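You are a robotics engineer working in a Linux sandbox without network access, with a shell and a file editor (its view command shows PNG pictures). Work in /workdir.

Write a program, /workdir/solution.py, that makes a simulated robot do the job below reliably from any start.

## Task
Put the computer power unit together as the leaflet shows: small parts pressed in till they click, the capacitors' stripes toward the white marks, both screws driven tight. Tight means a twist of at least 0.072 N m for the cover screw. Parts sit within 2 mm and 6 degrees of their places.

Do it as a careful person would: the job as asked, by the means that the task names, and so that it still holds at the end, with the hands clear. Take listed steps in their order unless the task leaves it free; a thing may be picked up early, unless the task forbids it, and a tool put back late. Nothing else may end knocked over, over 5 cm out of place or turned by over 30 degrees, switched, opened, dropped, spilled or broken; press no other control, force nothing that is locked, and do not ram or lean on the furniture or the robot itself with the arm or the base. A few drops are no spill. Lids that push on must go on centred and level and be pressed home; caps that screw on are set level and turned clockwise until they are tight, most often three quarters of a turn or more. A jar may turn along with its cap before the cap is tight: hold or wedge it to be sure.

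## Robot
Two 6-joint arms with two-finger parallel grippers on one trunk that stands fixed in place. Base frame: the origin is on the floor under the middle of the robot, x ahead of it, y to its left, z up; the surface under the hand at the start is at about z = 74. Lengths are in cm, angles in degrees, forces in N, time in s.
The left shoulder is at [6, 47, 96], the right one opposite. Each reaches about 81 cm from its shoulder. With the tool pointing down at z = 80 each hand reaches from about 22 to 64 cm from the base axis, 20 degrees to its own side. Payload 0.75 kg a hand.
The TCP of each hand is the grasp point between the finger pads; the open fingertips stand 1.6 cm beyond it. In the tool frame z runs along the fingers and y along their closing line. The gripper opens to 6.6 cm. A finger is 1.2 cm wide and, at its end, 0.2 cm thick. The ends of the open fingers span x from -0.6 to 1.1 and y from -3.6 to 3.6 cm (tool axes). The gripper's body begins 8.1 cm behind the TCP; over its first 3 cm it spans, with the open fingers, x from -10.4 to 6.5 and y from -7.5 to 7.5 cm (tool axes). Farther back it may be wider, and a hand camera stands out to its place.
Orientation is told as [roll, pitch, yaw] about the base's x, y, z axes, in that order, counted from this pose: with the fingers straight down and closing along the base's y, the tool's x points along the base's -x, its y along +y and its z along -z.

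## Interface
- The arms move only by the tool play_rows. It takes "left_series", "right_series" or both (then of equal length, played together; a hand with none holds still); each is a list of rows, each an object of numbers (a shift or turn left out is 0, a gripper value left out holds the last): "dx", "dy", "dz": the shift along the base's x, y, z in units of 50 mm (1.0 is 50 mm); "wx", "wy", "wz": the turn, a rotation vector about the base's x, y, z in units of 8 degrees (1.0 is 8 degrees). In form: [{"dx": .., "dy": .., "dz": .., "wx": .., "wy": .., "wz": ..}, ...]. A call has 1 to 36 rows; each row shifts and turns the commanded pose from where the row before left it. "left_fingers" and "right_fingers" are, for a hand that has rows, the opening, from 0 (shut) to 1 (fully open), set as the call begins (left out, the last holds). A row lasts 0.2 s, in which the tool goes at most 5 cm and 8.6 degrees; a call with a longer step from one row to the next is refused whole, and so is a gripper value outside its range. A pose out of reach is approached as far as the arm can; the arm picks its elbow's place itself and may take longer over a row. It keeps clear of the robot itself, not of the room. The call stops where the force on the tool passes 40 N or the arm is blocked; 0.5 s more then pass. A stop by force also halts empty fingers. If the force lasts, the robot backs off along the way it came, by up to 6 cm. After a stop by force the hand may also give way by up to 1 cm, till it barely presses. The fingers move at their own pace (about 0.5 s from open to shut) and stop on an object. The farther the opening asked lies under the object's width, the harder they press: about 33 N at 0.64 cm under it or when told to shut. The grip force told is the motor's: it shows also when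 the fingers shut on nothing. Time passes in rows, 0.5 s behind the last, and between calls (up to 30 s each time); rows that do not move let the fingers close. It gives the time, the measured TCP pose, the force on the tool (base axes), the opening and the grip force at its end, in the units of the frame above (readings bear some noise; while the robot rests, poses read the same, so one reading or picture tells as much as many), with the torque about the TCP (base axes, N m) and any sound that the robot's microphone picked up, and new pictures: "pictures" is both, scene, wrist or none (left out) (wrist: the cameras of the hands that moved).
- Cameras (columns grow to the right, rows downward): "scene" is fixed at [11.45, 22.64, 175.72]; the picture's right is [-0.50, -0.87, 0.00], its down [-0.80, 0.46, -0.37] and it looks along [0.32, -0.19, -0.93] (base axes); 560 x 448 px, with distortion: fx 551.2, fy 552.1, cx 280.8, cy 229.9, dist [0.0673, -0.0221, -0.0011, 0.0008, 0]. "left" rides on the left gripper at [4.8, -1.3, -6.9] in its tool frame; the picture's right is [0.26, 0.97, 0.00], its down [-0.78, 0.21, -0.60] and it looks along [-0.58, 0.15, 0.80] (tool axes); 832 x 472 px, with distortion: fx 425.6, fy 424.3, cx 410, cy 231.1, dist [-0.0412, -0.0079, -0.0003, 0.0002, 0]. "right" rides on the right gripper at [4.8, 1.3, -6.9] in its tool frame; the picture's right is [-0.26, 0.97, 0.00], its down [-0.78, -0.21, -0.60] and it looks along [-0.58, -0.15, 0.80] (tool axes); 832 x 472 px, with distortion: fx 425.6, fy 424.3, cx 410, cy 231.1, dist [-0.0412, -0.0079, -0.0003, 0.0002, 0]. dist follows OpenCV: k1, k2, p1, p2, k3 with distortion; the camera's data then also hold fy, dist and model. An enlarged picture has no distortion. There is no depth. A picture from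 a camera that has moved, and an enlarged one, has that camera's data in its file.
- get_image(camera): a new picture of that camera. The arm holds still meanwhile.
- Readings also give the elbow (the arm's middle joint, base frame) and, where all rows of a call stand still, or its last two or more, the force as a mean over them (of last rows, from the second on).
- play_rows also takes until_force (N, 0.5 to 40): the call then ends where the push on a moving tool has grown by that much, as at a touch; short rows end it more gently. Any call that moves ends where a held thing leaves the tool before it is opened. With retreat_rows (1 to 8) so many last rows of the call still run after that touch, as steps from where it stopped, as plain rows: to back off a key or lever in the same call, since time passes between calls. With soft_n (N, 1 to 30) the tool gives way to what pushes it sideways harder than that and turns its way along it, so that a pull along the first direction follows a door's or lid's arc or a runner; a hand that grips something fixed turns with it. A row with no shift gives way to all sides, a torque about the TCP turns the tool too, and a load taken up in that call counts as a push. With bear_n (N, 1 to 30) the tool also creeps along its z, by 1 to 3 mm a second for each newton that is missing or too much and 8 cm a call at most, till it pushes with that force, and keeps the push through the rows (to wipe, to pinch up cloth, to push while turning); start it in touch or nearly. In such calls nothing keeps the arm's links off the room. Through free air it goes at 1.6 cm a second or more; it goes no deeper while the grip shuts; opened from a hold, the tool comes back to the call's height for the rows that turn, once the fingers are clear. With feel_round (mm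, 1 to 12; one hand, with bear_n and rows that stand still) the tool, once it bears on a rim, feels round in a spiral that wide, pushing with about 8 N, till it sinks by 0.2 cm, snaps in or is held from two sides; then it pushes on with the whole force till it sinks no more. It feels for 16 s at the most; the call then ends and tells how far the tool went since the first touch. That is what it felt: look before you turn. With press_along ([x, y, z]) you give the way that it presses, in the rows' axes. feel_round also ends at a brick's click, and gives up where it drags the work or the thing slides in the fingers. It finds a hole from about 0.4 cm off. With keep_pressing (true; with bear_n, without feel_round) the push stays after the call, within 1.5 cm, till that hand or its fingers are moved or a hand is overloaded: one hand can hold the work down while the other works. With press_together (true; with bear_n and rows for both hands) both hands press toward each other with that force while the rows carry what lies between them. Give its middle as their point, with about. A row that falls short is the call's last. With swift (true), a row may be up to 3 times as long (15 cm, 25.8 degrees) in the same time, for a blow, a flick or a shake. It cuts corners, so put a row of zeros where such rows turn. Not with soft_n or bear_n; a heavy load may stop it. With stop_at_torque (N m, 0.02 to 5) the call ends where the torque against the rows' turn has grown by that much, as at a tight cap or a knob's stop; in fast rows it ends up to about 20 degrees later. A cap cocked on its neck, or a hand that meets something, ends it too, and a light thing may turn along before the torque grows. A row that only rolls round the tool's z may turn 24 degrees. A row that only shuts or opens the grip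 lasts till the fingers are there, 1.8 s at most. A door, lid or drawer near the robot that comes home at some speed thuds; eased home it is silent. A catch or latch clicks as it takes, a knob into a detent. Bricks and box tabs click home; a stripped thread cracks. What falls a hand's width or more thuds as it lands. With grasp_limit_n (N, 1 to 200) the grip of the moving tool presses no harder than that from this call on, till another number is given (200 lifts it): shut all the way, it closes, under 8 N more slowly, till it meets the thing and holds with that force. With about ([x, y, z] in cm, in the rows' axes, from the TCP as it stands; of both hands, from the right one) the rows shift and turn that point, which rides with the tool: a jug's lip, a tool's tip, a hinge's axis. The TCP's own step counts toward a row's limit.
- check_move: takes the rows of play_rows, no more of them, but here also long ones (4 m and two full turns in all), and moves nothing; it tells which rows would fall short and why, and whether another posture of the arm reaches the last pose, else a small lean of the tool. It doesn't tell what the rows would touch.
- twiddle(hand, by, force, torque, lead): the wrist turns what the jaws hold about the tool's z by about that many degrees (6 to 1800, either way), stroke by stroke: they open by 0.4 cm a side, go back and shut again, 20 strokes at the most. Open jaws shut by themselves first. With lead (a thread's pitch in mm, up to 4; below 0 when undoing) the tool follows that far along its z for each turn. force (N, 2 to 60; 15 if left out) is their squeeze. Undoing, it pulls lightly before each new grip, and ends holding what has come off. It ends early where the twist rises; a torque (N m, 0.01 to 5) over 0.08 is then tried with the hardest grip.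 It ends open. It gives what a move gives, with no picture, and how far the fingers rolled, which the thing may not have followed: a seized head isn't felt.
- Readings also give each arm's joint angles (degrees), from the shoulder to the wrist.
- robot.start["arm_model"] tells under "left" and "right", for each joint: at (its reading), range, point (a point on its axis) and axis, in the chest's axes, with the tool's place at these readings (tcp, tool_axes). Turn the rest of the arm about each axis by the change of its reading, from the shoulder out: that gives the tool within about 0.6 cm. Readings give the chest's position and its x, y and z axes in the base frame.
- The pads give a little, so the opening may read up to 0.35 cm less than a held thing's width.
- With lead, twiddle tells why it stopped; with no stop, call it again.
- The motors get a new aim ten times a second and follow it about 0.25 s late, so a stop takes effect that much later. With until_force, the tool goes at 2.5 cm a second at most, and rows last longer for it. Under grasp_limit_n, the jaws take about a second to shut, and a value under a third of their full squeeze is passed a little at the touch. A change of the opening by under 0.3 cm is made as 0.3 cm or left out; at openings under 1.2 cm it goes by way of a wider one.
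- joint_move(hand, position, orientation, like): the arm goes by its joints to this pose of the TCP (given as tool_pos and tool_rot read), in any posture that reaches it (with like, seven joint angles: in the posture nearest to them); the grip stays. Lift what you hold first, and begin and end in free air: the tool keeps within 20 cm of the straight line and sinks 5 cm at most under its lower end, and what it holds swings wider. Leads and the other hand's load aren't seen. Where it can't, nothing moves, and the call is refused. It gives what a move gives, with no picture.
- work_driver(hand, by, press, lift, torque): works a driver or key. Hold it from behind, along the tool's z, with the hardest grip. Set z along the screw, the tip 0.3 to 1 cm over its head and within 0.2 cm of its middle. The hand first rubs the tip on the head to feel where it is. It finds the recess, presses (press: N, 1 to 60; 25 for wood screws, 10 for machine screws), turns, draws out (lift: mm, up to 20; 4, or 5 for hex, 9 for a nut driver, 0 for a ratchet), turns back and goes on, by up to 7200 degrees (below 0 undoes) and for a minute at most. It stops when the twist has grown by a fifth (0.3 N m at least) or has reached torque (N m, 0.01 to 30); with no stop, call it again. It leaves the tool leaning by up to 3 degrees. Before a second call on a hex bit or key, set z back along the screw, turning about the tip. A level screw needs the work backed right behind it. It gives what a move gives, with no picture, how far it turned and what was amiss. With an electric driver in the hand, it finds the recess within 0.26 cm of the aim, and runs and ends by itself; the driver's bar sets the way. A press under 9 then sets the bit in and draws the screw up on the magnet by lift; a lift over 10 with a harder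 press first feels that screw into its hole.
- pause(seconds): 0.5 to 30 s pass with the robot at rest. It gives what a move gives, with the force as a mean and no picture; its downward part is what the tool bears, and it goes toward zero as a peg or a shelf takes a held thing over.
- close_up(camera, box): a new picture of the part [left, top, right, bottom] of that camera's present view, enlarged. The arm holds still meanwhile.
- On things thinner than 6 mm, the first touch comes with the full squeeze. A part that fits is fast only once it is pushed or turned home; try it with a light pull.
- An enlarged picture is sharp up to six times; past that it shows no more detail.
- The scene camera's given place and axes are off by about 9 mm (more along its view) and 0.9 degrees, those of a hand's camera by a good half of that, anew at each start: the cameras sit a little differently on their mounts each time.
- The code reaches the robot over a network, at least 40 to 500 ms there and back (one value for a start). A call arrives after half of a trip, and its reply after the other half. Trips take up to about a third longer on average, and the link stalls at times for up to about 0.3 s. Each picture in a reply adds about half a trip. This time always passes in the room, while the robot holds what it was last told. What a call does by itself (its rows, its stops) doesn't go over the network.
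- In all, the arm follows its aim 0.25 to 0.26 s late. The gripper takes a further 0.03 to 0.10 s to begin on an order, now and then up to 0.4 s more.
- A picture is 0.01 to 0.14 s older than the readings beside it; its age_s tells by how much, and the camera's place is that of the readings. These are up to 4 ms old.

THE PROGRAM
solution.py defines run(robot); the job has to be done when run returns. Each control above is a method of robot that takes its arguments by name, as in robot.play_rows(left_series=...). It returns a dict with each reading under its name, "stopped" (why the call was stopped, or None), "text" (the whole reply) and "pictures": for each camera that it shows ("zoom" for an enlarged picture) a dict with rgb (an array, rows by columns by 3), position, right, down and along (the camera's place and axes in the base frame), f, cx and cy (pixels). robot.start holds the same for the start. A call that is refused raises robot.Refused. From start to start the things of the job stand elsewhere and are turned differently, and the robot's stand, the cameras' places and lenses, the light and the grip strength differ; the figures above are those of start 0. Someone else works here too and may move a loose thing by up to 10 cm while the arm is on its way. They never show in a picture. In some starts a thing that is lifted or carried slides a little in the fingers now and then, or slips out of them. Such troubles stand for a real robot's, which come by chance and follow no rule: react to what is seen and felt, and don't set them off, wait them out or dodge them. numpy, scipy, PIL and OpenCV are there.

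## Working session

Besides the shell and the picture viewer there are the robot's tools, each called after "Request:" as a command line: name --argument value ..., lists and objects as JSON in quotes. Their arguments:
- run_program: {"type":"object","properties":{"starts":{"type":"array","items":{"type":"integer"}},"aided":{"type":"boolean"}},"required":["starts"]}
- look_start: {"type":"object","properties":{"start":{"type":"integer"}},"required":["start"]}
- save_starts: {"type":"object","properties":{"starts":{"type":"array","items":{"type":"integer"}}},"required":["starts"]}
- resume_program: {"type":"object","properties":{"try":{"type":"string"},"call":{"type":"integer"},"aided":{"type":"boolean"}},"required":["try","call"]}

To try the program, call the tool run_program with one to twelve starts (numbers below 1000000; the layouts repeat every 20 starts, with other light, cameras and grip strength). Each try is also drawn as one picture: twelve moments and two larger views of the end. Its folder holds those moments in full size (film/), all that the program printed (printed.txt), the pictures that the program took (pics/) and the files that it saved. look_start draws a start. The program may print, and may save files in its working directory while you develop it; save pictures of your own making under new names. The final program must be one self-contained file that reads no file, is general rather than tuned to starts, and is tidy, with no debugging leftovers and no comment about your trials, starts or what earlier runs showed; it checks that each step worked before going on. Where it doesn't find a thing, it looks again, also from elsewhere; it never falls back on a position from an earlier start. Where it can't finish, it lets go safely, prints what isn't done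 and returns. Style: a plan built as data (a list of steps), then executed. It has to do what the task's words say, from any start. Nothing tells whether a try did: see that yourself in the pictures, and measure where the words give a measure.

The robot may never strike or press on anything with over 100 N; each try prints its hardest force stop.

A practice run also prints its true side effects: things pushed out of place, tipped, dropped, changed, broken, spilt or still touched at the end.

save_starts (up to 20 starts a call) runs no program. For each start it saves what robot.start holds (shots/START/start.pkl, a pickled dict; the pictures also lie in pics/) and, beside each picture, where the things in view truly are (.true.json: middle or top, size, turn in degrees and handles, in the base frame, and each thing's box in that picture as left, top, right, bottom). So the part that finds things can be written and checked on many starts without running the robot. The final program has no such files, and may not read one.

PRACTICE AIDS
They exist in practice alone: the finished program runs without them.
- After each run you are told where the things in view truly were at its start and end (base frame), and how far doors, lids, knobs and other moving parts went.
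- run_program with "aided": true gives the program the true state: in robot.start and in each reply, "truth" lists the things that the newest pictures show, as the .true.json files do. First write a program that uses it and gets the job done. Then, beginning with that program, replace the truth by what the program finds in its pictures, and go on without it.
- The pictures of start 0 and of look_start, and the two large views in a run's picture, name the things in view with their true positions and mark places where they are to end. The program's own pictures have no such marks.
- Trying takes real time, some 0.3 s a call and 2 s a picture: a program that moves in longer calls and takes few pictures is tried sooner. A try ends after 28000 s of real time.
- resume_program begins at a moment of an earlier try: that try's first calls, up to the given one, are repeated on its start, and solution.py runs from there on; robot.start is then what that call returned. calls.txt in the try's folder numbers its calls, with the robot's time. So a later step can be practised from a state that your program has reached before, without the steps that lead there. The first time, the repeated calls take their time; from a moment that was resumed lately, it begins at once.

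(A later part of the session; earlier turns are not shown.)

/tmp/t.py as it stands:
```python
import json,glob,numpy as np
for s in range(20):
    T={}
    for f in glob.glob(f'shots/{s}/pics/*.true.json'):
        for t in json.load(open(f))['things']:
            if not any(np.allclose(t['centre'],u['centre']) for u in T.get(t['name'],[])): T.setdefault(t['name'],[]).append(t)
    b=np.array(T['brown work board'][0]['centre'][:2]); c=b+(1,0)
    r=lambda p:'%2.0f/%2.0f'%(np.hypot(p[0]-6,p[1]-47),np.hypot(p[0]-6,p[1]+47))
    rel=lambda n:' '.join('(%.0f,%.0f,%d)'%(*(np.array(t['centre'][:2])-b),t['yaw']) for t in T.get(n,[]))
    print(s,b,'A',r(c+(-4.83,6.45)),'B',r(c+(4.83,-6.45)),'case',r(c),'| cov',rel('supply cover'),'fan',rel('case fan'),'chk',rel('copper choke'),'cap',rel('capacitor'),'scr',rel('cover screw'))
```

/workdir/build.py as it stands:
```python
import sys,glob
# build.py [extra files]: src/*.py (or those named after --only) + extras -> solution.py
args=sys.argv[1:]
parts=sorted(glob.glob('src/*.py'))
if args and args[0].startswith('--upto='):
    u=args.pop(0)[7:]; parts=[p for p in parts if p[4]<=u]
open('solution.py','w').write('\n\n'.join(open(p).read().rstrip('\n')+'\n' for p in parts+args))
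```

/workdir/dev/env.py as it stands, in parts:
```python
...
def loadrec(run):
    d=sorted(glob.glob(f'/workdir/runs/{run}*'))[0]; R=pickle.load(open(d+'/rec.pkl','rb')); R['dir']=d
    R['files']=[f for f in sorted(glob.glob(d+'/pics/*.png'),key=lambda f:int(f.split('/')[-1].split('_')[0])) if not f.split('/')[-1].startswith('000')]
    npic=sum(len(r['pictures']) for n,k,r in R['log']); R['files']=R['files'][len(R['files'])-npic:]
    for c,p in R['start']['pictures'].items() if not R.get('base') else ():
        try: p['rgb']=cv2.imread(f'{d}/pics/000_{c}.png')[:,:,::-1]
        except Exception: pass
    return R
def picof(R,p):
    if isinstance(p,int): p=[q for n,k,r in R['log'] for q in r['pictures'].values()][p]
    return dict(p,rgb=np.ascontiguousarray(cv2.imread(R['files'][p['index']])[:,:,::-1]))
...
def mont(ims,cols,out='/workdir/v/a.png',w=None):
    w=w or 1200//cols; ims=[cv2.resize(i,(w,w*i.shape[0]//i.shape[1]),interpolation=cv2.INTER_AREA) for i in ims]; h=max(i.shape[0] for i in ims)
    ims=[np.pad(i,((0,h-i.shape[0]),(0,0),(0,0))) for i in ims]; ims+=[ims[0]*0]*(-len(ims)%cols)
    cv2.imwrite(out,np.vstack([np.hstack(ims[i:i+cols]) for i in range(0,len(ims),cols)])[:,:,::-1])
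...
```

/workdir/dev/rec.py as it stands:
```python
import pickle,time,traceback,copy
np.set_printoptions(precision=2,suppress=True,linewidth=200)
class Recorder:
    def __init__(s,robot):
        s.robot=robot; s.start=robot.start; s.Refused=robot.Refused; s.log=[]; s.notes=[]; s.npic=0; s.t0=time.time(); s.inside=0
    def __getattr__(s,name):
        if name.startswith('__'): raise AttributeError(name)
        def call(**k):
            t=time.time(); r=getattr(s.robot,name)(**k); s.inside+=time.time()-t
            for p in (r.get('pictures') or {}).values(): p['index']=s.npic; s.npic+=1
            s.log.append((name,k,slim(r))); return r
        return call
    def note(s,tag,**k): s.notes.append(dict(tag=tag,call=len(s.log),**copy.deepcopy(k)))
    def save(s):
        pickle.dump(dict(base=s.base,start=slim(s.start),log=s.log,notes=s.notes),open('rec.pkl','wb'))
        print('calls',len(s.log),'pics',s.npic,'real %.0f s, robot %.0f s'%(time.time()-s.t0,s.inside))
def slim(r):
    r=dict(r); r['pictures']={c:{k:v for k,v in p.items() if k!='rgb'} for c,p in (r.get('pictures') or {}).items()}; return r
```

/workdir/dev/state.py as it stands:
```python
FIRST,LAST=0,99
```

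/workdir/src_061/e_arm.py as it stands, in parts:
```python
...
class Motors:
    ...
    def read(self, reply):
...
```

```bash
cd /workdir && awk '/SNAP s7/{f=1} f' runs/061_start115/trace.txt | grep -v 'trim left' | head -40 | cut -c1-200; echo; awk '/SNAP s7/{f=1} f' runs/061_start123/trace.txt | grep -v 'trim left' | head -50 | cut -c1-200
```

```text
SNAP s7 call 584
Done: press in the second capacitor.
  [587 t1064] travel left (11.61 32.64 26.48|59 -148 31) q [ 5 33 56 28 97 51] cpu 0.1
  [588 t1064] look lw reg 0.84/180 pic 160
  [590 t1068] travel left (6.17 33.33 18.08|2 167 -23) q [ 11  12 101  16  53   1] cpu 0.1
  [592 t1068] look lwz reg 0.85/689 fan 0.90/317 (12.43 31.58 -0.18|0 0 82) pic 162
  [592 t1068] examined fan (13.41 31.53 -0.03|0 -0 82)
  [595 t1072] PLAN fan left lean 38>38 w2.5 final True to (-1.28 -6.02 1.84|0 -0 -0) cpu 0
  [596 t1078] travel left (13.10 30.51 11.69|-114 -98 -38) q [ 31  50  56 -34  91 -63] cpu 0.1
  [598 t1078] look lwz reg 0.86/393 fan 0.62/243 (12.41 31.59 -0.15|0 -0 81) pic 164
  [601 t1083] look lz reg 0.87/194 fan 0.87/180 (12.37 31.60 -0.13|0 0 82) pic 165
  [607 t1094] look lz reg 0.89/109 fan 0.87/130 (12.43 31.74 2.86|1 -1 81) ray [ 0.09  0.08 -0.99] pic 166
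  [607 t1094] picked fan opening 2.41 True slide [-0.05  0.    0.03  0.03  0.83  0.37]
  [609 t1100] travel left (-2.08 -4.93 18.69|-170 -1 -57) q [  67   48   45  -36   74 -106] cpu 0.1
  [611 t1100] look lwz reg 0.77/1408 fan 0.55/259 (-1.14 -4.92 10.32|0 -8 1) ray [ 0.13 -0.07 -0.99] pic 168
  [614 t1105] look lz reg 0.71/724 fan 0.55/126 (-2.21 -5.67 8.97|-0 -0 0) ray [-0.   -0.07 -1.  ] pic 169
  [626 t1126] look lz reg 0.73/702 fan 0.54/139 (-2.37 -6.01 5.50|-0 0 0) ray [-0.01 -0.08 -1.  ] pic 170
  [634 t1139] touch left [-0.15 -0.01 -0.74  0.48 -0.13 -0.84] F [-6.5 14.6 -0.9]
  [639 t1146] touch left [-0.25 -0.14 -3.11  0.66 -0.43 -1.14] F [ 2.6 -4.  -0.1]
  [640 t1146] look lz reg 0.72/658 fan 0.51/134 (-2.21 -5.88 4.78|-1 2 1) ray [-0.03 -0.08 -1.  ] pic 171
  [645 t1153] look lz reg 0.71/688 fan 0.54/136 (-2.27 -6.03 5.29|-0 -0 0) ray [ 0.01 -0.07 -1.  ] pic 172
  [661 t1179] touch left [-0.32  0.05 -0.29  0.25 -0.17  0.69] F [-3.1 10.2  0.5]
  [666 t1186] touch left [-0.67  0.16 -2.84  0.68 -0.37  0.84] F [-3.6 14.4 -0.2]
  [667 t1186] look lz reg 0.67/685 fan 0.43/139 (-2.14 -6.03 4.38|-0 4 -1) ray [-0.04 -0.08 -1.  ] pic 173
  [670 t1190] look lz reg 0.67/684 fan 0.41/140 (-2.05 -6.04 5.20|-0 0 -0) ray [ 0.03 -0.07 -1.  ] pic 174
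  [675 t1198] touch left [-0.36  0.12 -0.31  0.49  0.11 -0.48] F [  6.1 -11.7   1.2]
  [679 t1204] touch left [-0.55  0.15 -2.96  0.83  0.1  -0.95] F [1.2 0.8 0.8]
  [680 t1204] look lz reg 0.67/703 fan 0.39/136 (-1.93 -6.11 4.55|-1 1 0) ray [ 0.03 -0.08 -1.  ] pic 175
  [685 t1211] look lz reg 0.68/673 fan 0.38/133 (-2.35 -6.02 5.35|0 -0 -0) ray [ 0.06 -0.06 -1.  ] pic 176
  [700 t1235] touch left [-0.01 -0.23 -0.54 -0.66  0.14  0.31] F [-2.5  6.7 -1.7]
  [705 t1242] touch left [ 0.01 -0.11 -3.19 -1.05  0.22  0.63] F [-1.   2.9 -0.7]
  [706 t1242] look lz reg 0.68/686 fan 0.51/169 (-2.53 -5.91 4.71|1 2 -1) ray [ 0.05 -0.05 -1.  ] pic 177
  [711 t1249] look lz reg 0.71/722 fan 0.47/181 (-2.32 -5.79 5.31|0 -0 0) ray [ 0.08 -0.06 -0.99] pic 178
  [726 t1273] touch left [-0.39 -0.1  -0.14 -0.14  0.14 -0.62] F [-6.9 19.   1.1]
  [743 t1300] touch left [-2.5   0.05 -0.74  2.88  0.   -0.55] F [ 17.6 -17.5   7.1]
  [750 t1325] travel right (-1.08 -6.45 12.65|-137 -116 -1) q [ 50  45  56  -5  81 152] cpu 0.2
  [752 t1325] look rwz reg 0.66/1047 fan 0.42/338 (-2.38 -6.12 1.42|-0 -1 -0) pic 180
Setback: the fan is not where it was.
  [754 t1330] travel right (0.36 -6.53 28.19|-125 -105 -26) q [ 45  28  59   9  76 145] cpu 0.1
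  [755 t1330] look rw reg 0.68/992 pic 181

SNAP s7 call 592
Done: press in the second capacitor.
  [595 t1099] travel left (11.56 31.59 27.06|-156 -32 -30) q [  28   26   66  -29   85 -127] cpu 0.1
  [596 t1099] look lw reg 0.75/454 pic 170
  [598 t1107] travel left (4.05 31.45 17.65|27 163 18) q [ 28  13 101 -20  59  18] cpu 0.1
  [600 t1107] look lwz reg 0.80/376 fan 0.87/353 (10.78 33.77 0.01|-0 -1 113) pic 172
  [600 t1107] examined fan (11.90 33.75 -0.02|0 -0 112)
  [603 t1110] PLAN fan left lean 0>0 w2.5 final False to (-11.08 1.81 -0.03|0 0 120) cpu 1
  [604 t1114] travel left (11.90 33.67 11.97|-99 -150 -1) q [ 16  36  73  -2  72 -51] cpu 0.1
  [606 t1114] look lwz reg 0.73/130 fan 0.87/336 (10.74 33.76 0.03|-0 -1 113) pic 174
  [609 t1119] look lz reg 0.78/60 fan 0.89/166 (10.75 33.76 0.03|-0 -1 113) pic 175
  [617 t1132] look lz reg 0.73/30 fan 0.90/143 (10.53 33.72 2.72|0 -0 113) ray [ 0.16 -0.18 -0.97] pic 176
  [617 t1132] picked fan opening 2.41 True slide [-0.    0.   -0.17  0.53 -0.3  -0.01]
  [618 t1138] travel left (-10.64 1.70 10.93|90 156 -0) q [60 39 69 -1 73  0] cpu 0.3
  [620 t1138] look lwz reg 0.73/1307 fan 0.57/284 (-11.80 1.90 2.39|-1 -0 120) ray [ 0.2  -0.17 -0.97] pic 178
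  [626 t1148] look lwz reg 0.70/1855 fan 0.85/335 (-11.97 1.58 -0.09|-0 -0 120) pic 180
  [628 t1154] travel left (-11.17 3.17 27.17|31 -154 25) q [49 24 67 26 85 70] cpu 0.1
  [629 t1154] look lw reg 0.72/1112 pic 181
  [631 t1158] travel left (-18.75 -3.04 17.08|-27 154 5) q [ 79  39  60 -25  86 102] cpu 0.1
  [633 t1158] look lwz reg 0.75/2847 fan 0.87/429 (-11.96 1.61 -0.09|-0 0 120) pic 183
  [633 t1158] examined fan (-10.99 1.60 -0.02|0 0 120)
  [636 t1162] PLAN fan right lean 0>0 w2.5 final True to (-1.22 -6.01 1.88|0 0 -0) cpu 0
  [638 t1176] travel right (-11.01 1.60 12.25|155 -91 0) q [ 62  47  52   1  82 -55] cpu 0.2
  [640 t1176] look rwz reg 0.78/2118 fan 0.75/245 (-11.98 1.62 -0.11|-1 0 120) pic 185
  [643 t1182] look rz reg 0.78/1081 fan 0.76/140 (-11.99 1.63 -0.11|-1 0 120) pic 186
  [650 t1194] look rz reg 0.79/899 fan 0.82/136 (-12.04 1.44 2.64|-0 0 120) ray [-0.1   0.28 -0.95] pic 187
  [650 t1194] picked fan opening 2.41 True slide [-0.04  0.02 -0.08 -0.16  1.31 -0.55]
  [652 t1201] travel right (-0.90 -5.52 19.32|-1 -179 1) q [49 46 41  2 95 51] cpu 0.1
  [654 t1201] look rwz reg 0.75/1297 fan 0.52/194 (-3.06 -5.56 10.59|-0 7 -0) ray [ 0.25 -0.07 -0.97] pic 189
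  [655 t1206] PLAY right False: stopped in row 9 (right hand): the held thing left the tool; the commanded pose is now the measured one
Setback: the fan has slipped.
  [657 t1209] FORGET fan
  [659 t1212] travel right (-2.41 -7.41 24.35|-31 -154 -25) q [39 34 57 29 89 63] cpu 0.1
  [661 t1212] look rwz reg 0.73/2795 pic 191
  [663 t1218] travel right (-9.09 -6.39 22.68|-59 164 -21) q [ 61  33  58 -12  95  23] cpu 0.1
  [665 t1218] look rwz reg 0.73/2707 pic 193
  [665 t1218] fallen fan False False up False cpu 6
  [667 t1229] travel right (-2.49 -8.17 18.41|-4 -155 -20) q [39 41 55 28 93 43] cpu 0.1
  [668 t1229] look rw reg 0.67/1313 pic 194
  [670 t1232] travel right (-1.79 -8.38 16.40|-4 -155 -21) q [38 43 56 28 91 41] cpu 0.1
  [671 t1232] look rw reg 0.65/1338 pic 195
  [673 t1236] travel right (-7.50 -8.52 15.72|-6 -143 -18) q [39 41 65 36 94 42] cpu 0.1
  [674 t1236] look rw reg 0.62/1143 pic 196
  [676 t1240] travel right (5.37 -7.23 16.49|-58 -149 -32) q [34 43 55 29 75 73] cpu 0.1
  [677 t1240] look rw reg 0.62/1002 pic 197
  [680 t1244] travel right (-0.51 2.44 16.09|-56 -136 -35) q [42 50 47 40 74 81] cpu 0.1
  [681 t1244] look rw reg 0.76/1236 pic 198
  [683 t1248] travel right (2.02 -17.37 15.92|-25 -142 -8) q [ 27  49  49  28 108  52] cpu 0.1
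  [684 t1248] look rw reg 0.68/524 pic 199
  [686 t1252] travel right (-10.70 3.40 16.70|-4 -155 -21) q [53 50 42 29 90 57] cpu 0.1
```

```bash
cd /workdir && pkill -f slid.py; python3 dev/mk.py 061_start115 s7 8
```

```text
resume at call 584
```

Request:
resume_program --try "061_start115" --call 584

```text
start 115: the program ran to its end; ended at 1231 s after 98 calls; force stops 0; side effects: none; picture: runs/062_start115/film.png
truly, at the start (base frame, cm): supply board middle [48.5, 17.6, 78.6], turned -90.0 degrees; case fan middle [55.8, 32.0, 79.2], turned -9.0 degrees; supply cover middle [43.4, -17.6, 79.8], turned 83.0 degrees; ceramic fuse middle [31.0, 17.5, 76.3], turned -90.0 degrees; copper choke middle [36.5, 22.4, 76.1], turned 108.0 degrees; control card middle [31.0, 27.0, 77.8], turned -90.0 degrees; capacitor middle [42.8, 29.7, 76.3], turned 163.0 degrees; capacitor middle [53.6, 1.5, 76.3], turned 153.0 degrees; cover screw middle [29.3, 20.7, 75.5], turned -61.0 degrees; cover screw middle [29.8, -13.8, 75.5], turned -153.0 degrees; steel supply case middle [43.5, 0.4, 79.3], turned -90.0 degrees; brown work board middle [42.5, 0.5, 78.3], turned -90.0 degrees; cross screwdriver middle [33.8, -30.9, 85.4], turned -115.0 degrees; power unit leaflet middle [73.4, 2.0, 87.3], turned -89.0 degrees
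truly, at the end (base frame, cm): supply board middle [43.4, 1.1, 78.3], turned -90.0 degrees; case fan middle [41.2, -5.5, 79.4], turned -90.0 degrees; supply cover middle [43.4, -17.6, 79.8], turned 83.0 degrees; copper choke middle [42.8, 4.1, 78.1], turned 90.0 degrees; control card middle [40.0, 0.2, 78.8], turned -90.0 degrees; capacitor middle [47.7, 3.8, 78.3], turned -103.0 degrees; capacitor middle [47.7, 0.3, 78.3], turned -64.0 degrees; cover screw middle [29.8, -13.8, 75.5], turned -153.0 degrees; cross screwdriver middle [33.8, -30.9, 85.4], turned -115.0 degrees
calls 98 pics 15 real 171 s, robot 162 s
```

```bash
cd /workdir; grep -v 'trim left' runs/062_start115/trace.txt | cut -c1-200; python3 dev/mk.py 061_start123 s7 8
```

```text
  [587 t1064] travel left (11.61 32.75 26.49|59 -148 31) q [ 5 33 56 28 98 51] cpu 0.1
  [588 t1064] look lw reg 0.84/182 pic 0
  [590 t1069] travel left (6.29 33.21 18.10|3 167 -22) q [ 11  12 101  16  53   1] cpu 0.1
  [592 t1069] look lwz reg 0.85/692 fan 0.90/320 (12.43 31.58 -0.18|0 0 82) pic 2
  [592 t1069] examined fan (13.41 31.53 -0.03|0 -0 82)
  [595 t1072] PLAN fan left lean 30>30 w2.5 final True to (-1.28 -6.02 2.44|0 -0 -0) cpu 0
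  [596 t1078] travel left (13.07 30.85 11.21|-119 -103 -32) q [ 28  47  60 -28  85 -64] cpu 0.1
  [598 t1078] look lwz reg 0.86/469 fan 0.85/332 (12.36 31.60 -0.15|0 0 82) pic 4
  [601 t1083] look lz reg 0.85/238 fan 0.66/146 (12.36 31.60 -0.14|0 0 82) pic 5
  [608 t1095] look lz reg 0.85/144 fan 0.79/122 (12.27 31.74 2.57|2 0 82) ray [ 0.06 -0.   -1.  ] pic 6
  [608 t1095] picked fan opening 2.41 True slide [-0.03 -0.   -0.05  0.06  0.36 -0.45]
  [610 t1102] travel left (-2.11 -5.40 18.57|174 -0 47) q [  65   52   37  -28   79 -113] cpu 0.1
  [612 t1102] look lwz reg 0.72/1527 fan 0.60/290 (-2.31 -5.47 10.23|-0 -1 -0) ray [ 0.01 -0.08 -1.  ] pic 8
  [615 t1108] look lz reg 0.70/688 fan 0.59/154 (-2.28 -5.48 8.75|1 0 0) ray [-0.02 -0.06 -1.  ] pic 9
  [631 t1136] look lz reg 0.71/671 fan 0.72/188 (-2.26 -6.03 5.69|-1 1 -0) ray [-0.03 -0.08 -1.  ] pic 10
  [649 t1164] touch left [-0.16 -0.02  0.33 -0.   -0.89 -0.08] F [ 2.6 -1.8  0.9]
  [654 t1172] touch left [-0.09 -0.05  0.42  0.09  0.08 -0.44] F [-4.9 15.7 -3.6]
  [660 t1196] travel right (-1.36 -6.43 11.83|-138 -116 -0) q [ 51  45  57  -5  80 153] cpu 0.2
  [662 t1196] look rwz reg 0.77/1020 fan 0.67/278 (-2.23 -5.99 0.28|0 0 -1) pic 12
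  [672 t1212] touch left [ 0.04 -0.02 -0.72  0.63 -0.43 -0.38] F [-8.4 -9.9  0. ]
  [677 t1219] pressed None clicked 0
  [681 t1223] look rwz reg 0.78/1055 fan 0.67/276 (-2.25 -6.02 0.29|0 0 -2) pic 14
  [681 t1223] sits_right True (-2.25 -6.02 0.29|0 0 -2)
SNAP s8 call 681
Done: slide in the fan.
calls 98 pics 15 real 171 s, robot 162 s
resume at call 592
```

Request:
resume_program --try "061_start123" --call 592

```text
start 123: the program ran to its end; ended at 1291 s after 115 calls; force stops 0; side effects: none; picture: runs/063_start123/film.png
truly, at the start (base frame, cm): supply board middle [48.5, 17.6, 78.6], turned -90.0 degrees; case fan middle [54.3, 34.2, 79.2], turned 23.0 degrees; supply cover middle [46.1, -28.3, 79.8], turned -96.0 degrees; ceramic fuse middle [31.0, 17.5, 76.3], turned -90.0 degrees; copper choke middle [41.6, 38.3, 75.8], turned 163.0 degrees; control card middle [31.0, 27.0, 77.8], turned -90.0 degrees; capacitor middle [32.6, -9.6, 76.3], turned 2.0 degrees; capacitor middle [39.2, 20.8, 76.3], turned 6.0 degrees; cover screw middle [28.8, -19.7, 75.5], turned 155.0 degrees; cover screw middle [35.2, -24.7, 75.5], turned -47.0 degrees; cross screwdriver middle [33.8, -30.9, 85.4], turned -115.0 degrees; steel supply case middle [43.5, 0.4, 79.3], turned -90.0 degrees; brown work board middle [42.5, 0.5, 78.3], turned -90.0 degrees; power unit leaflet middle [71.0, -3.4, 87.3], turned -86.0 degrees
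truly, at the end (base frame, cm): supply board middle [43.4, 1.2, 78.3], turned -90.0 degrees; case fan middle [41.2, -5.5, 79.4], turned -90.0 degrees; supply cover middle [46.1, -28.3, 79.8], turned -96.0 degrees; ceramic fuse middle [38.1, 2.6, 77.4], turned -90.0 degrees; copper choke middle [42.8, 4.2, 78.1], turned -90.0 degrees; control card middle [40.0, 0.3, 78.8], turned -90.0 degrees; capacitor middle [47.7, 3.9, 78.3], turned -89.0 degrees; capacitor middle [47.7, 0.4, 78.3], turned -86.0 degrees; cover screw middle [28.8, -19.7, 75.5], turned 155.0 degrees; cover screw middle [35.2, -24.7, 75.5], turned -47.0 degrees; cross screwdriver middle [33.8, -30.9, 85.4], turned -115.0 degrees
calls 115 pics 26 real 193 s, robot 178 s
```

```bash
cd /workdir; grep -v 'trim left' runs/063_start123/trace.txt | grep 'fan' | cut -c1-170; ls runs/062_start115 runs/062_start115/pics | head -40; awk '/SNAP s5/{f=1} /SNAP s7/{f=0} f' runs/061_start115/trace.txt | grep -v 'trim left' | cut -c1-180
```

```text
  [600 t1107] look lwz reg 0.80/374 fan 0.87/352 (10.77 33.77 0.02|-0 -1 113) pic 2
  [600 t1107] examined fan (11.89 33.75 -0.02|0 -0 112)
  [603 t1111] PLAN fan left lean 0>0 w2.5 final False to (-11.08 1.81 -0.03|0 0 120) cpu 1
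  [606 t1114] look lwz reg 0.75/120 fan 0.87/297 (10.75 33.74 0.01|-0 -1 113) pic 4
  [609 t1119] look lz reg 0.71/115 fan 0.88/181 (10.73 33.77 0.03|-0 -1 113) pic 5
  [615 t1129] look lz reg 0.68/20 fan 0.92/176 (10.09 33.82 2.47|1 -1 113) ray [ 0.16 -0.18 -0.97] pic 6
  [615 t1129] picked fan opening 2.41 True slide [ 0.08  0.01 -0.09  1.53 -0.58  0.18]
  [618 t1135] look lwz reg 0.72/1260 fan 0.76/295 (-11.60 1.77 1.90|-2 -0 119) ray [ 0.2  -0.17 -0.96] pic 8
  [625 t1147] look lwz reg 0.70/1578 fan 0.86/251 (-12.49 1.92 -0.12|-0 -0 120) pic 10
  [632 t1158] look lwz reg 0.77/2655 fan 0.87/442 (-12.50 1.98 -0.11|-0 0 120) pic 13
  [632 t1158] examined fan (-11.53 1.97 -0.04|0 0 120)
  [635 t1161] PLAN fan right lean 0>0 w2.5 final True to (-1.22 -6.01 2.48|0 0 0) cpu 0
  [639 t1176] look rwz reg 0.77/1915 fan 0.79/242 (-12.53 2.00 -0.10|-1 -0 120) pic 15
  [641 t1179] look rz reg 0.76/1042 fan 0.80/138 (-12.54 2.02 -0.11|-1 -0 120) pic 16
  [650 t1194] look rz reg 0.77/884 fan 0.78/132 (-12.74 1.81 2.43|0 1 120) ray [-0.11  0.3  -0.95] pic 17
  [650 t1194] picked fan opening 2.41 True slide [ 0.05  0.03 -0.11 -0.47  0.77 -0.24]
  [654 t1202] look rwz reg 0.74/1265 fan 0.90/207 (-2.05 -5.55 10.12|-1 -0 -0) ray [ 0.3  -0.07 -0.95] pic 19
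  [657 t1206] look rz reg 0.73/695 fan 0.90/119 (-2.35 -5.66 9.00|-1 0 0) ray [ 0.29 -0.07 -0.95] pic 20
  [664 t1218] look rz reg 0.71/843 fan 0.85/138 (-2.18 -5.94 4.99|-0 -0 -0) ray [ 0.29 -0.06 -0.95] pic 21
  [683 t1250] look rwz reg 0.80/2806 fan 0.90/192 (-2.26 -6.15 0.12|-1 0 0) pic 23
  [706 t1283] look rwz reg 0.79/3091 fan 0.89/220 (-2.28 -6.22 0.16|-2 0 0) pic 25
Done: slide in the fan.
runs/062_start115:
calls.txt
film
film.png
pics
printed.txt
rec.pkl
solution.py
trace.txt

runs/062_start115/pics:
646_left.json
646_left.png
649_left.json
649_left.png
650_zoom.json
650_zoom.png
655_left.json
655_left.png
656_zoom.json
656_zoom.png
659_zoom.json
659_zoom.png
666_zoom.json
666_zoom.png
669_left.json
669_left.png
670_zoom.json
670_zoom.png
673_zoom.json
673_zoom.png
690_zoom.json
690_zoom.png
721_right.json
721_right.png
722_zoom.json
722_zoom.png
740_right.json
740_right.png
741_zoom.json
SNAP s5 call 301
Done: press in the control card.
  [303 t524] travel left (8.97 -0.06 20.92|134 -107 42) q [ 46  45  43   0  63 148] cpu 0.1
  [304 t524] look lw reg 0.81/1063 pic 83
  [305 t524] look lz reg 0.83/1277 capacitor 1 0.87/195 (11.08 2.73 0.93|50 -77 47) pic 84
  [309 t541] travel right (7.14 -3.93 10.24|-101 125 -6) q [ 48  51  52 -12  61 -25] cpu 0.2
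  [311 t541] look rwz reg 0.72/1803 capacitor 1 0.61/227 (11.15 2.79 1.00|49 -77 47) pic 86
  [311 t541] examined capacitor 1 (10.26 -0.85 1.13|-90 -52 -87)
  [314 t546] FETCH capacitor 1 left (11.08 2.27 2.48|-121 115 -29) w2.2 span 3.2
  [317 t563] travel left (11.46 2.41 6.04|-122 115 -30) q [ 46  60  43 -13  58 144] cpu 0.2
  [319 t563] look lwz reg 0.78/1941 capacitor 1 0.90/756 (9.30 -0.78 0.97|-88 -52 -88) pic 88
  [321 t567] look lz reg 0.80/1020 capacitor 1 0.74/159 (9.28 -0.81 0.99|-89 -53 -87) pic 89
  [328 t579] look lz reg 0.80/608 capacitor 1 0.90/128 (10.78 -1.68 3.86|-66 -71 -64) ray [ 0.25  0.02 -0.97] pic 90
  [328 t579] picked capacitor 1 opening 2.03 False slide [ -0.17   0.09   0.61 -32.04   2.42   0.78]
  [332 t593] travel left (0.67 17.56 4.39|1 -171 32) q [29 35 95 29 49 10] cpu 0.2
  [334 t593] look lwz reg 0.66/236 capacitor 1 0.91/575 (-4.34 17.03 3.10|-126 0 -124) ray [-0.01 -0.22 -0.97] pic 92
  [340 t604] look lwz reg 0.71/583 capacitor 1 0.91/1032 (-4.40 17.03 1.08|-127 -4 -127) pic 94
  [342 t608] travel left (-2.78 18.97 20.77|32 -154 26) q [27 19 88 28 79 43] cpu 0.1
  [343 t608] look lw reg 0.80/874 pic 95
  [344 t608] look lz reg 0.83/572 capacitor 1 0.91/330 (-4.35 17.05 1.07|-126 -3 -127) pic 96
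  [346 t613] travel left (-6.86 15.63 9.41|26 163 18) q [ 55  24 102 -23  55  50] cpu 0.1
  [348 t613] look lwz reg 0.76/1371 capacitor 1 0.88/149 (-4.34 17.04 1.07|-127 -5 -128) pic 98
  [348 t613] examined capacitor 1 (-3.39 16.98 1.02|126 6 128)
  [351 t632] PLAN capacitor 1 left lean 38>52 w2.2 final False to (-4.79 32.41 0.00|0 0 60) cpu 16
  [353 t643] travel left (-0.22 17.36 5.20|170 4 -59) q [  31   57   54   20  101 -149] cpu 0.1
  [355 t643] look lwz reg 0.67/1839 capacitor 1 0.85/339 (-4.38 17.03 1.12|126 8 125) pic 100
  [358 t648] look lz reg 0.71/971 capacitor 1 0.83/196 (-4.40 17.03 1.13|126 9 125) pic 101
  [367 t663] look lz reg 0.68/481 capacitor 1 0.72/199 (-4.33 17.00 4.17|126 8 125) ray [-0.95 -0.15 -0.26] pic 102
  [367 t663] picked capacitor 1 opening 2.03 True slide [-0.03 -0.03 -0.05  0.42 -0.3   0.06]
  [369 t676] travel left (-4.18 33.37 5.73|69 -113 32) q [ -1  35 109  45  74  33] cpu 0.4
  [371 t676] look lwz reg 0.72/772 capacitor 1 0.76/345 (-5.56 32.66 2.42|-0 1 59) ray [-0.23 -0.19 -0.96] pic 104
  [377 t686] look lwz reg 0.73/850 capacitor 1 0.84/265 (-5.51 32.30 0.08|-0 1 56) pic 106
  [379 t692] travel left (-6.52 33.73 22.81|59 -148 31) q [  6  -2 113  29  77  41] cpu 0.1
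  [380 t692] look lw reg 0.79/393 pic 107
  [381 t692] look lz reg 0.83/196 capacitor 1 0.86/169 (-5.52 32.31 0.10|-0 0 56) pic 108
  [383 t695] travel left (-5.04 33.29 13.13|59 -149 32) q [  7  10 119  32  61  31] cpu 0.1
  [385 t695] look lwz reg 0.77/510 capacitor 1 0.83/244 (-5.49 32.31 0.15|-0 -0 56) pic 110
  [385 t695] examined capacitor 1 (-4.57 32.26 0.17|-0 -1 56)
  [388 t698] PLAN capacitor 1 left lean 16>15 w2.1 final True to (5.22 -0.15 1.20|0 -0 0) cpu 0
  [390 t708] travel left (-4.99 32.00 7.48|-171 -39 -24) q [  32   11  128  -23   34 -103] cpu 0.1
  [392 t708] look lwz reg 0.70/801 capacitor 1 0.85/259 (-5.49 32.32 0.18|-0 1 56) pic 112
  [396 t714] look lz reg 0.74/400 capacitor 1 0.85/154 (-5.49 32.33 0.17|-0 0 56) pic 113
  [405 t730] look lz reg 0.80/114 capacitor 1 0.82/228 (-5.51 32.44 3.07|-1 0 56) ray [-0.13 -0.19 -0.97] pic 114
  [405 t730] picked capacitor 1 opening 2.05 True slide [-0.12  0.08 -0.04  1.64  0.13  0.02]
  [407 t737] travel left (4.78 0.18 7.65|170 -46 23) q [  51   55   47   -7   64 -157] cpu 0.3
  [409 t737] look lwz reg 0.74/2232 capacitor 1 0.79/292 (4.31 -0.14 3.57|0 -0 0) ray [-0.21  0.02 -0.98] pic 116
  [414 t746] look lz reg 0.73/1068 capacitor 1 0.77/136 (4.25 -0.23 2.10|0 -0 0) ray [-0.2   0.02 -0.98] pic 117
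  [431 t772] touch left [ 0.07 -0.06 -0.25 -1.33 -0.25 -0.27] F [ 4.5 -5.5  2.5]
  [432 t772] look lz reg 0.71/1077 capacitor 1 0.74/136 (4.22 -0.13 1.26|1 -3 1) ray [-0.2   0.04 -0.98] pic 118
  [439 t782] pressed None clicked 0
  [440 t782] look lz reg 0.70/1099 capacitor 1 0.66/137 (4.09 -0.05 1.14|-3 -7 2) ray [-0.18  0.03 -0.98] pic 119
  [443 t793] travel left (4.55 0.06 8.97|157 56 8) q [ 49  53  48  -1  65 -92] cpu 0.1
  [445 t793] look lwz reg 0.68/2699 capacitor 1 0.67/217 (4.26 -0.15 1.26|-0 -0 0) pic 121
  [456 t812] touch left [-0.04 -0.03 -0.61 -0.22 -1.19 -0.48] F [ 10.1 -11.1   3.5]
  [459 t816] PLAY left True: heard: snap
  [460 t817] pressed None clicked 1
SNAP s6 call 462
Done: press in the first capacitor.
  [465 t826] travel left (1.95 27.68 20.53|-145 -58 -24) q [ 38  22  85 -26  85 -94] cpu 0.1
  [466 t826] look lw reg 0.77/504 pic 122
  [467 t826] look lz reg 0.88/330 capacitor 2 0.91/110 (-1.18 27.32 1.11|-83 -57 -80) pic 123
  [469 t831] travel left (2.50 34.29 9.83|-134 -110 28) q [ 12  30  91  12  75 -94] cpu 0.1
  [471 t831] look lwz reg 0.65/1092 capacitor 2 0.85/213 (-1.18 27.31 1.14|-83 -58 -80) pic 125
  [471 t831] examined capacitor 2 (-0.28 27.27 1.07|-82 -61 -82)
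  [473 t831] PLAN capacitor 2 left lean 0>0 w4.0 final False to (-6.02 30.79 1.13|-96 -49 -96) cpu 17
  [474 t855] travel left (0.62 29.14 5.49|28 178 0) q [ 25  26 105   0  49   7] cpu 0.1
  [476 t855] look lwz reg 0.79/903 capacitor 2 0.90/225 (-1.17 27.32 1.18|-82 -60 -82) pic 127
  [479 t860] look lz reg 0.76/552 capacitor 2 0.90/120 (-1.15 27.31 1.17|-81 -60 -82) pic 128
  [485 t871] look lz reg 0.86/106 capacitor 2 0.89/158 (-1.32 27.48 3.96|-81 -59 -82) ray [ 0.44 -0.21 -0.87] pic 129
  [485 t871] picked capacitor 2 opening 3.90 True slide [ 0.01  0.08 -0.02  0.08  0.11  0.15]
  [486 t874] travel left (-4.19 32.03 4.30|57 171 -0) q [ 24  20 119   0  41 -13] cpu 0.1
  [488 t874] look lwz reg 0.78/763 capacitor 2 0.89/244 (-6.56 30.70 3.48|-96 -48 -95) ray [ 0.34 -0.37 -0.86] pic 131
  [496 t888] look lwz reg 0.74/715 capacitor 2 0.89/223 (-6.78 30.90 1.27|-96 -52 -100) pic 133
  [498 t892] travel left (-3.58 34.40 20.80|-48 -145 7) q [ 17  19  88   5 100 -19] cpu 0.1
  [499 t892] look lw reg 0.74/485 pic 134
  [500 t892] look lz reg 0.85/473 capacitor 2 0.91/271 (-6.77 30.91 1.29|-96 -53 -99) pic 135
  [502 t899] travel left (-0.66 36.26 9.90|-150 -83 27) q [  13   26   98    7   75 -112] cpu 0.1
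  [504 t899] look lwz reg 0.75/1302 capacitor 2 0.85/212 (-6.78 30.90 1.24|-96 -50 -98) pic 137
  [504 t899] examined capacitor 2 (-5.89 30.86 1.06|-97 -46 -95)
  [507 t919] PLAN capacitor 2 left lean 45>45 w2.2 final False to (-4.79 32.39 0.00|0 0 -60) cpu 17
  [508 t927] travel left (-3.60 34.09 4.87|61 -124 25) q [  2  36 104  36  74  33] cpu 0.1
  [510 t927] look lwz reg 0.75/844 capacitor 2 0.85/347 (-6.83 30.84 1.17|-98 -47 -94) pic 139
  [512 t931] look lz reg 0.75/352 capacitor 2 0.76/202 (-6.84 30.82 1.16|-98 -47 -93) pic 140
  [519 t943] look lz reg 0.77/339 capacitor 2 0.82/232 (-6.64 30.86 3.84|-96 -47 -95) ray [-0.43 -0.37 -0.83] pic 141
  [519 t943] picked capacitor 2 opening 2.03 True slide [-0.16  0.01 -0.03 -0.32 -1.88 -0.08]
  [520 t950] travel left (-4.67 32.03 6.09|-130 76 51) q [ 34  40  91 -17  90 160] cpu 0.1
  [522 t950] look lwz reg 0.82/604 capacitor 2 0.86/339 (-5.78 32.29 2.36|0 1 -60) ray [-0.52  0.66 -0.55] pic 143
  [528 t961] look lwz reg 0.82/569 capacitor 2 0.85/280 (-5.65 32.42 0.20|-0 0 -60) pic 145
  [530 t970] travel left (-6.38 31.11 23.15|-152 82 -44) q [ 27 -19 129  -1  41 151] cpu 0.1
  [531 t970] look lw reg 0.84/415 pic 146
  [532 t970] look lz reg 0.87/507 capacitor 2 0.87/144 (-5.69 32.49 0.18|0 0 -60) pic 147
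  [534 t974] travel left (-4.30 33.31 12.92|158 -58 34) q [ 17  -2 134  21  27 140] cpu 0.1
  [536 t974] look lwz reg 0.81/1014 capacitor 2 0.84/214 (-5.70 32.49 0.20|-0 1 -60) pic 149
  [536 t974] examined capacitor 2 (-4.80 32.46 0.09|-0 1 -60)
  [539 t977] PLAN capacitor 2 left lean 7>9 w2.1 final True to (5.25 3.35 1.32|-0 -1 0) cpu 0
  [541 t987] travel left (-4.72 32.44 7.63|87 151 -6) q [ 21  12 123   7  40 -44] cpu 0.1
  [543 t987] look lwz reg 0.69/1118 capacitor 2 0.78/362 (-5.70 32.53 0.28|-0 1 -60) pic 151
  [546 t992] look lz reg 0.79/557 capacitor 2 0.85/197 (-5.71 32.55 0.26|0 1 -60) pic 152
  [555 t1007] look lz reg 0.78/229 capacitor 2 0.82/274 (-6.10 32.76 2.94|0 1 -60) ray [ 0.32 -0.34 -0.88] pic 153
  [555 t1007] picked capacitor 2 opening 2.05 True slide [-0.05 -0.01  0.05 -0.42  0.61  0.05]
  [557 t1016] travel left (5.46 3.31 8.05|-0 172 -1) q [48 57 41 -6 76 49] cpu 0.4
  [559 t1016] look lwz reg 0.70/1882 capacitor 2 0.56/364 (4.60 3.33 3.88|-0 -1 -0) ray [ 0.49  0.1  -0.87] pic 155
  [563 t1022] look lz reg 0.63/763 capacitor 2 0.52/203 (4.26 3.38 2.08|-0 -0 1) ray [ 0.48  0.11 -0.87] pic 156
  [574 t1041] touch left [-0.07  0.06 -0.28 -0.03 -0.   -0.55] F [ 11.6 -13.6   3.1]
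  [575 t1041] look lz reg 0.55/691 capacitor 2 0.45/180 (4.32 3.25 1.24|-0 0 0) ray [ 0.48  0.11 -0.87] pic 157
  [577 t1041] look lwz reg 0.62/1364 capacitor 2 0.67/334 (4.12 3.32 1.30|1 2 -8) ray [ 0.47  0.11 -0.88] pic 159
  [581 t1050] PLAY left True: heard: snap
  [582 t1051] pressed None clicked 1
```

```bash
cd /workdir && sed -n 1,200p dev/t.py | grep -n "^def " ; cat > /tmp/a.py <<'EOF'
exec(open('/workdir/dev/t.py').read())
R=loadrec('061_start115')
ims=[cv2.resize(picof(R,k)['rgb'],(624,354)) for k in (110,117,121,149,156,159)]
mont(ims,2) if 0 else cv2.imwrite('/workdir/v/a.png',np.vstack([np.hstack(ims[i:i+2]) for i in (0,2,4)])[...,::-1])
EOF
rm -f v/a.png; python3 /tmp/a.py
```

```text
3:def scene_at(run,name):
12:def view_of(R,note,k=0): return View(picof(R,note['pics'][k]),note['side'],note['mount'],finger_bodies(note['side'],note['gape'],True))
13:def crop(v,poses,p,r=3.0,size=200):
16:def all_pics(R): return [q for n,k,r in R['log'] for q in r['pictures'].values()]
17:def zooms_after(R,note):
24:def short(T): return '(%.2f %.2f %.2f|%.0f %.0f %.0f)'%(*T[:3,3],*turn_vector(T))
25:def zoomin(R,n,name,at=(0,0,0.4),size=(400,300),k=-1,scale=1.0,dots=True):
31:def note_of(R,pic): return [n for n in looks(R) if pic in n['pics']][-1]
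32:def scene_after(run,snap,pic):
40:def scene_mid(run,call):
```

View /workdir/v/a.png

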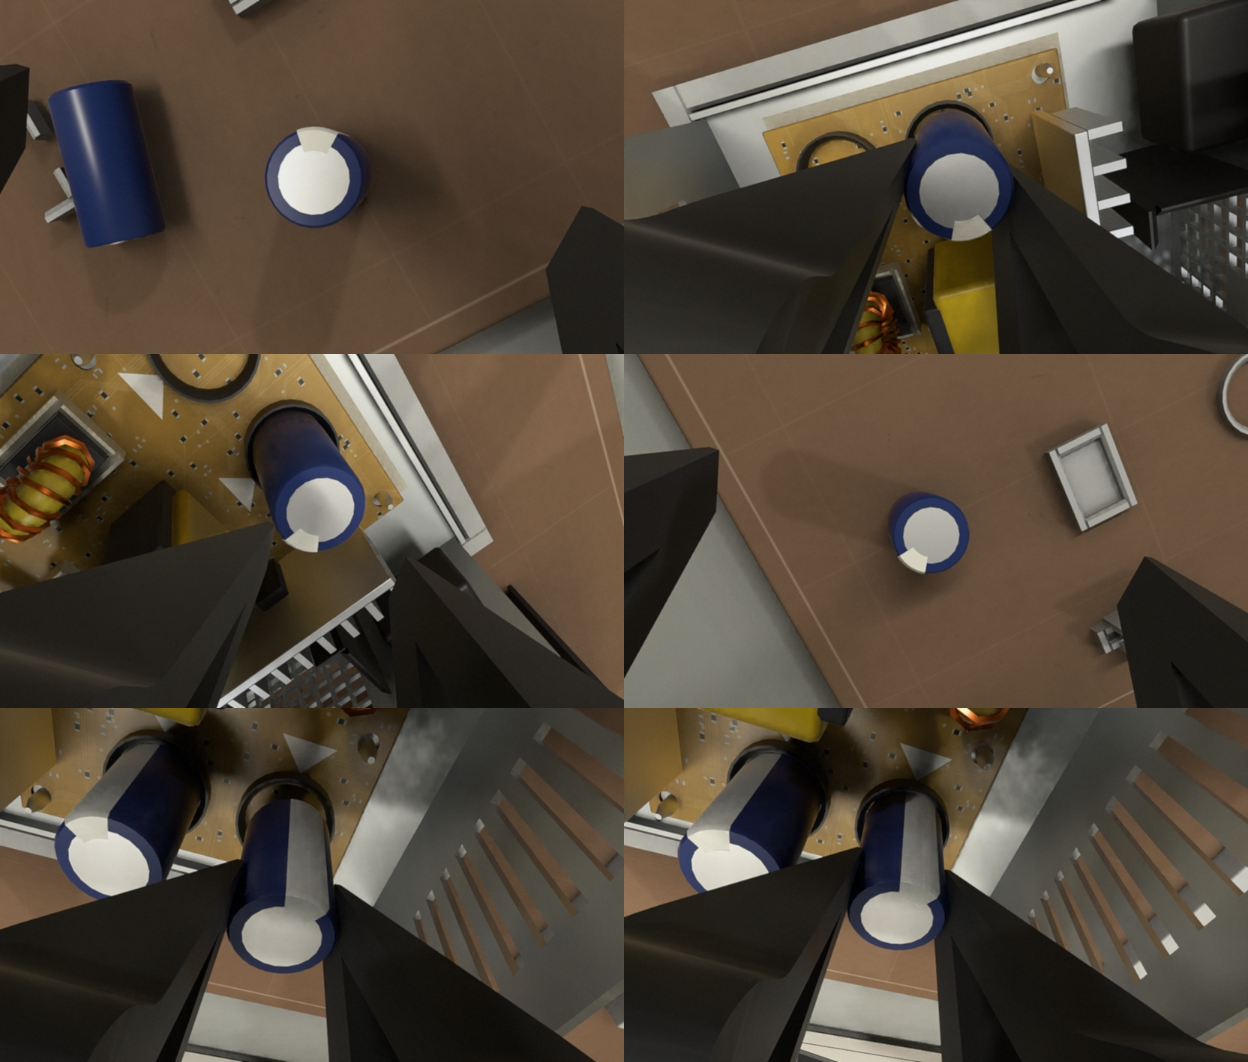

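```bash
cd /workdir && sed -n 200,317p src/j_moving.py; grep -n "def capacitor_solids" -A12 src/c_models.py; grep -rl "truly" runs/061_start115 | head
```

```text
               if (np.linalg.norm(np.cross(points, way), axis=1) > margins).all()]
    for _, place in sorted(choices, key=lambda choice: choice[0])[:12]:
        if helper.may_reach(helper.joints_for(place)):
            with contextlib.suppress(Trouble):
                carry_to(scene, helper, place, FULL_OPENING)
                helper.unsettle(0.2)
                scene.helpers = [helper] * int(scene.registered(scene.look(helper)))
                arm.unsettle(0.1)
                return


def take_stock(scene, arm, fit):
    """Forget the loose parts that a wide view shows to be gone, and look in it for those that are missing."""
    if not scene.registered(fit):
        return
    for name in PARTS:
        share, count = fit.support(name)
        if count > 25 and share < 0.3 and scene.beliefs[name].parent == 'world':
            scene.forget(name)
    given_up = set()
    for name in PARTS:
        if name not in scene.beliefs and kind_of(name) not in given_up and not spot_part(scene, arm, fit.views[0], name):
            given_up.add(kind_of(name))


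def look_down(scene, arms, spot, distance=27, slant=Z):
    arm = go_and_see(scene, arms, spot, distance, [slant])
    if arm:
        take_stock(scene, arm, scene.look(arm))
    return arm


def get_bearings(scene):
    """Calibrate each hand's camera high over the bench, find the bench with it, and look the bench over."""
    swing_high(scene.arms['right'], PARKED)
    for arm in scene.arms.values():
        for tool in OVERVIEWS:
            swing_high(arm, tool)
            try:
                fit = scene.register(arm, scene.calibrate_camera(arm))
                break
            except Trouble:
                if tool is OVERVIEWS[-1]:
                    raise
        take_stock(scene, arm, fit)
        for spot in SURVEY_SPOTS[arm.side]:
            look_down(scene, [arm], (*spot, 0))
        park(scene, arm)


def top_of(scene, name):
    """The middle of a part's top, where it is or was last seen."""
    place, mesh = scene.pose_of(name) if name in scene.beliefs else scene.last_seen[name], MESHES[kind_of(name)]
    return np.r_[carry(place, mesh.middle)[:2], carry(place, mesh.points)[:, 2].max() - 0.3]


def look_where_lost(scene, name):
    """Look from two sides at the spot under which a part was last seen."""
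    terrain, spot, views = scene.terrain(scene.arms['left']), top_of(scene, name), []
    spot[2] = min(terrain.heights[terrain.cells(spot)] + 1.0, spot[2])
    reach, side = max(4.5, 1.2 * MESHES[kind_of(name)].radius), Z
    for _ in range(2):
        arm = go_and_see(scene, scene.arms.values(), spot, 13 + 1.5 * reach, [side] if side is Z else [side + 0.7 * way for way in (X, -X, Y, -Y)])
        if arm:
            fit = scene.look(arm, spot + corners(*[(-reach, reach)] * 2, [0]))
            views.append(fit.views[-1].pinned(scene.poses()))
            side = unit(views[-1].mount[:3, 3] - spot)
    spot_fallen(scene, views, terrain, name)


def find(scene, name):
    """Make sure from above that a part is where it was; if it or a tall part has gone, search the bench."""
    def lost():
        return sorted({name, *TALL_PARTS} - set(scene.beliefs))

    for missing in lost():
        if missing in scene.taken_from:
            look_where_lost(scene, missing)
    near = top_of(scene, name) if name in scene.beliefs or name in scene.last_seen else np.zeros(3)
    near[2] = near[2] * (name in scene.beliefs)
    arm = look_down(scene, scene.arms.values(), near)
    if arm and name in scene.beliefs and norm(top_of(scene, name) - near) < 1 and not is_big(kind_of(name)):
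        with contextlib.suppress(Trouble):
            see_resting(scene, arm, name, False)
    grid = ((-10, -1, 8, 17), range(-42, 43, 12)) if name in scene.dropped else ((-10, 1, 12), range(-32, 33, 13))
    spots = [top_of(scene, other) * (1, 1, 0) for other in lost() if other != name and other in scene.last_seen]
    spots += sorted(corners(*grid, [0]), key=lambda spot: norm(spot - near))
    for slant, spot in itertools.product((Z, Z + 0.5 * Y), spots):
        if not lost():
            return
        look_down(scene, scene.arms.values(), spot, 25, slant)
    if lost():
        raise Trouble(f'the {lost()[0]} is not to be found')


def see_resting(scene, arm, name, wide=True):
    """Look at a part that lies free, and make sure that it is still there."""
    scene.loosen(name, NUDGED)
    fit = scene.look(arm, scene.outline_of(name, 2.0), wide, name)
    if fit.support(name)[0] < 0.5:
        scene.lose_track(name)
        raise Trouble(f'the {name} is not where it was')
    return fit


def examine(scene, name):
    """Look at the marked face of a fan or capacitor, to tell which way round it is."""
    face = scene.pose_of(name)[:3, 1 if name == 'fan' else 2]
    slants = [Z] if abs(face[2]) > 0.7 else [Z + face, Z - face]
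    for distance in (15, 19, 23):
        arm = go_and_see(scene, scene.arms.values(), top_of(scene, name), distance + MESHES[kind_of(name)].radius, slants)
        views = see_resting(scene, arm, name).views if arm else None
        place = facing_shown(scene, views[-1], name) if arm else None
        if place is not None:
            scene.put(name, scene.beliefs[name].parent, place, (0.08, 0.08, 0.08, 2, 2, 2))
            scene.adopt(arm, scene.fit(arm, views).refine(5, 4))
            return
    raise Trouble(f'no picture shows which way round the {name} is')
132:def capacitor_solids():
133-    profile = [(0, 0), (0.99, 0), (1.08, 0.1), (1.08, 3.89), (1.03, 3.99), (0, 3.99)]
134-    arc = [turn(angle * Z) @ -X for angle in np.linspace(-23.5, 23.5, 5)]
135-    stripe = [radius * way + z * Z for way in arc for radius, z in ((1.11, 0.3), (1.11, 4.03), (0.76, 0.3), (0.76, 4.03))]
136-    return lathe(profile, 'blue', sides=32) + dot(0, 0, 4.01, 0.79, 'silver') + hull(stripe, 'grey')
137-
138-
139-def fan_solids():
140-    outline = [(sx * (3.61 + 0.38 * np.cos(a)), y, 4.02 + sz * (3.61 + 0.38 * np.sin(a)))
141-               for sx in (-1, 1) for sz in (-1, 1) for a in np.linspace(0, np.pi / 2, 5) for y in (-1.26, 1.26)]
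142-    return hull(outline, 'black') + placed(dot(0, 0, 1.31, 1.26, 'orange'), (0, 0, 4.09), -90 * X)
143-
144-
runs/061_start115/solution.py
```

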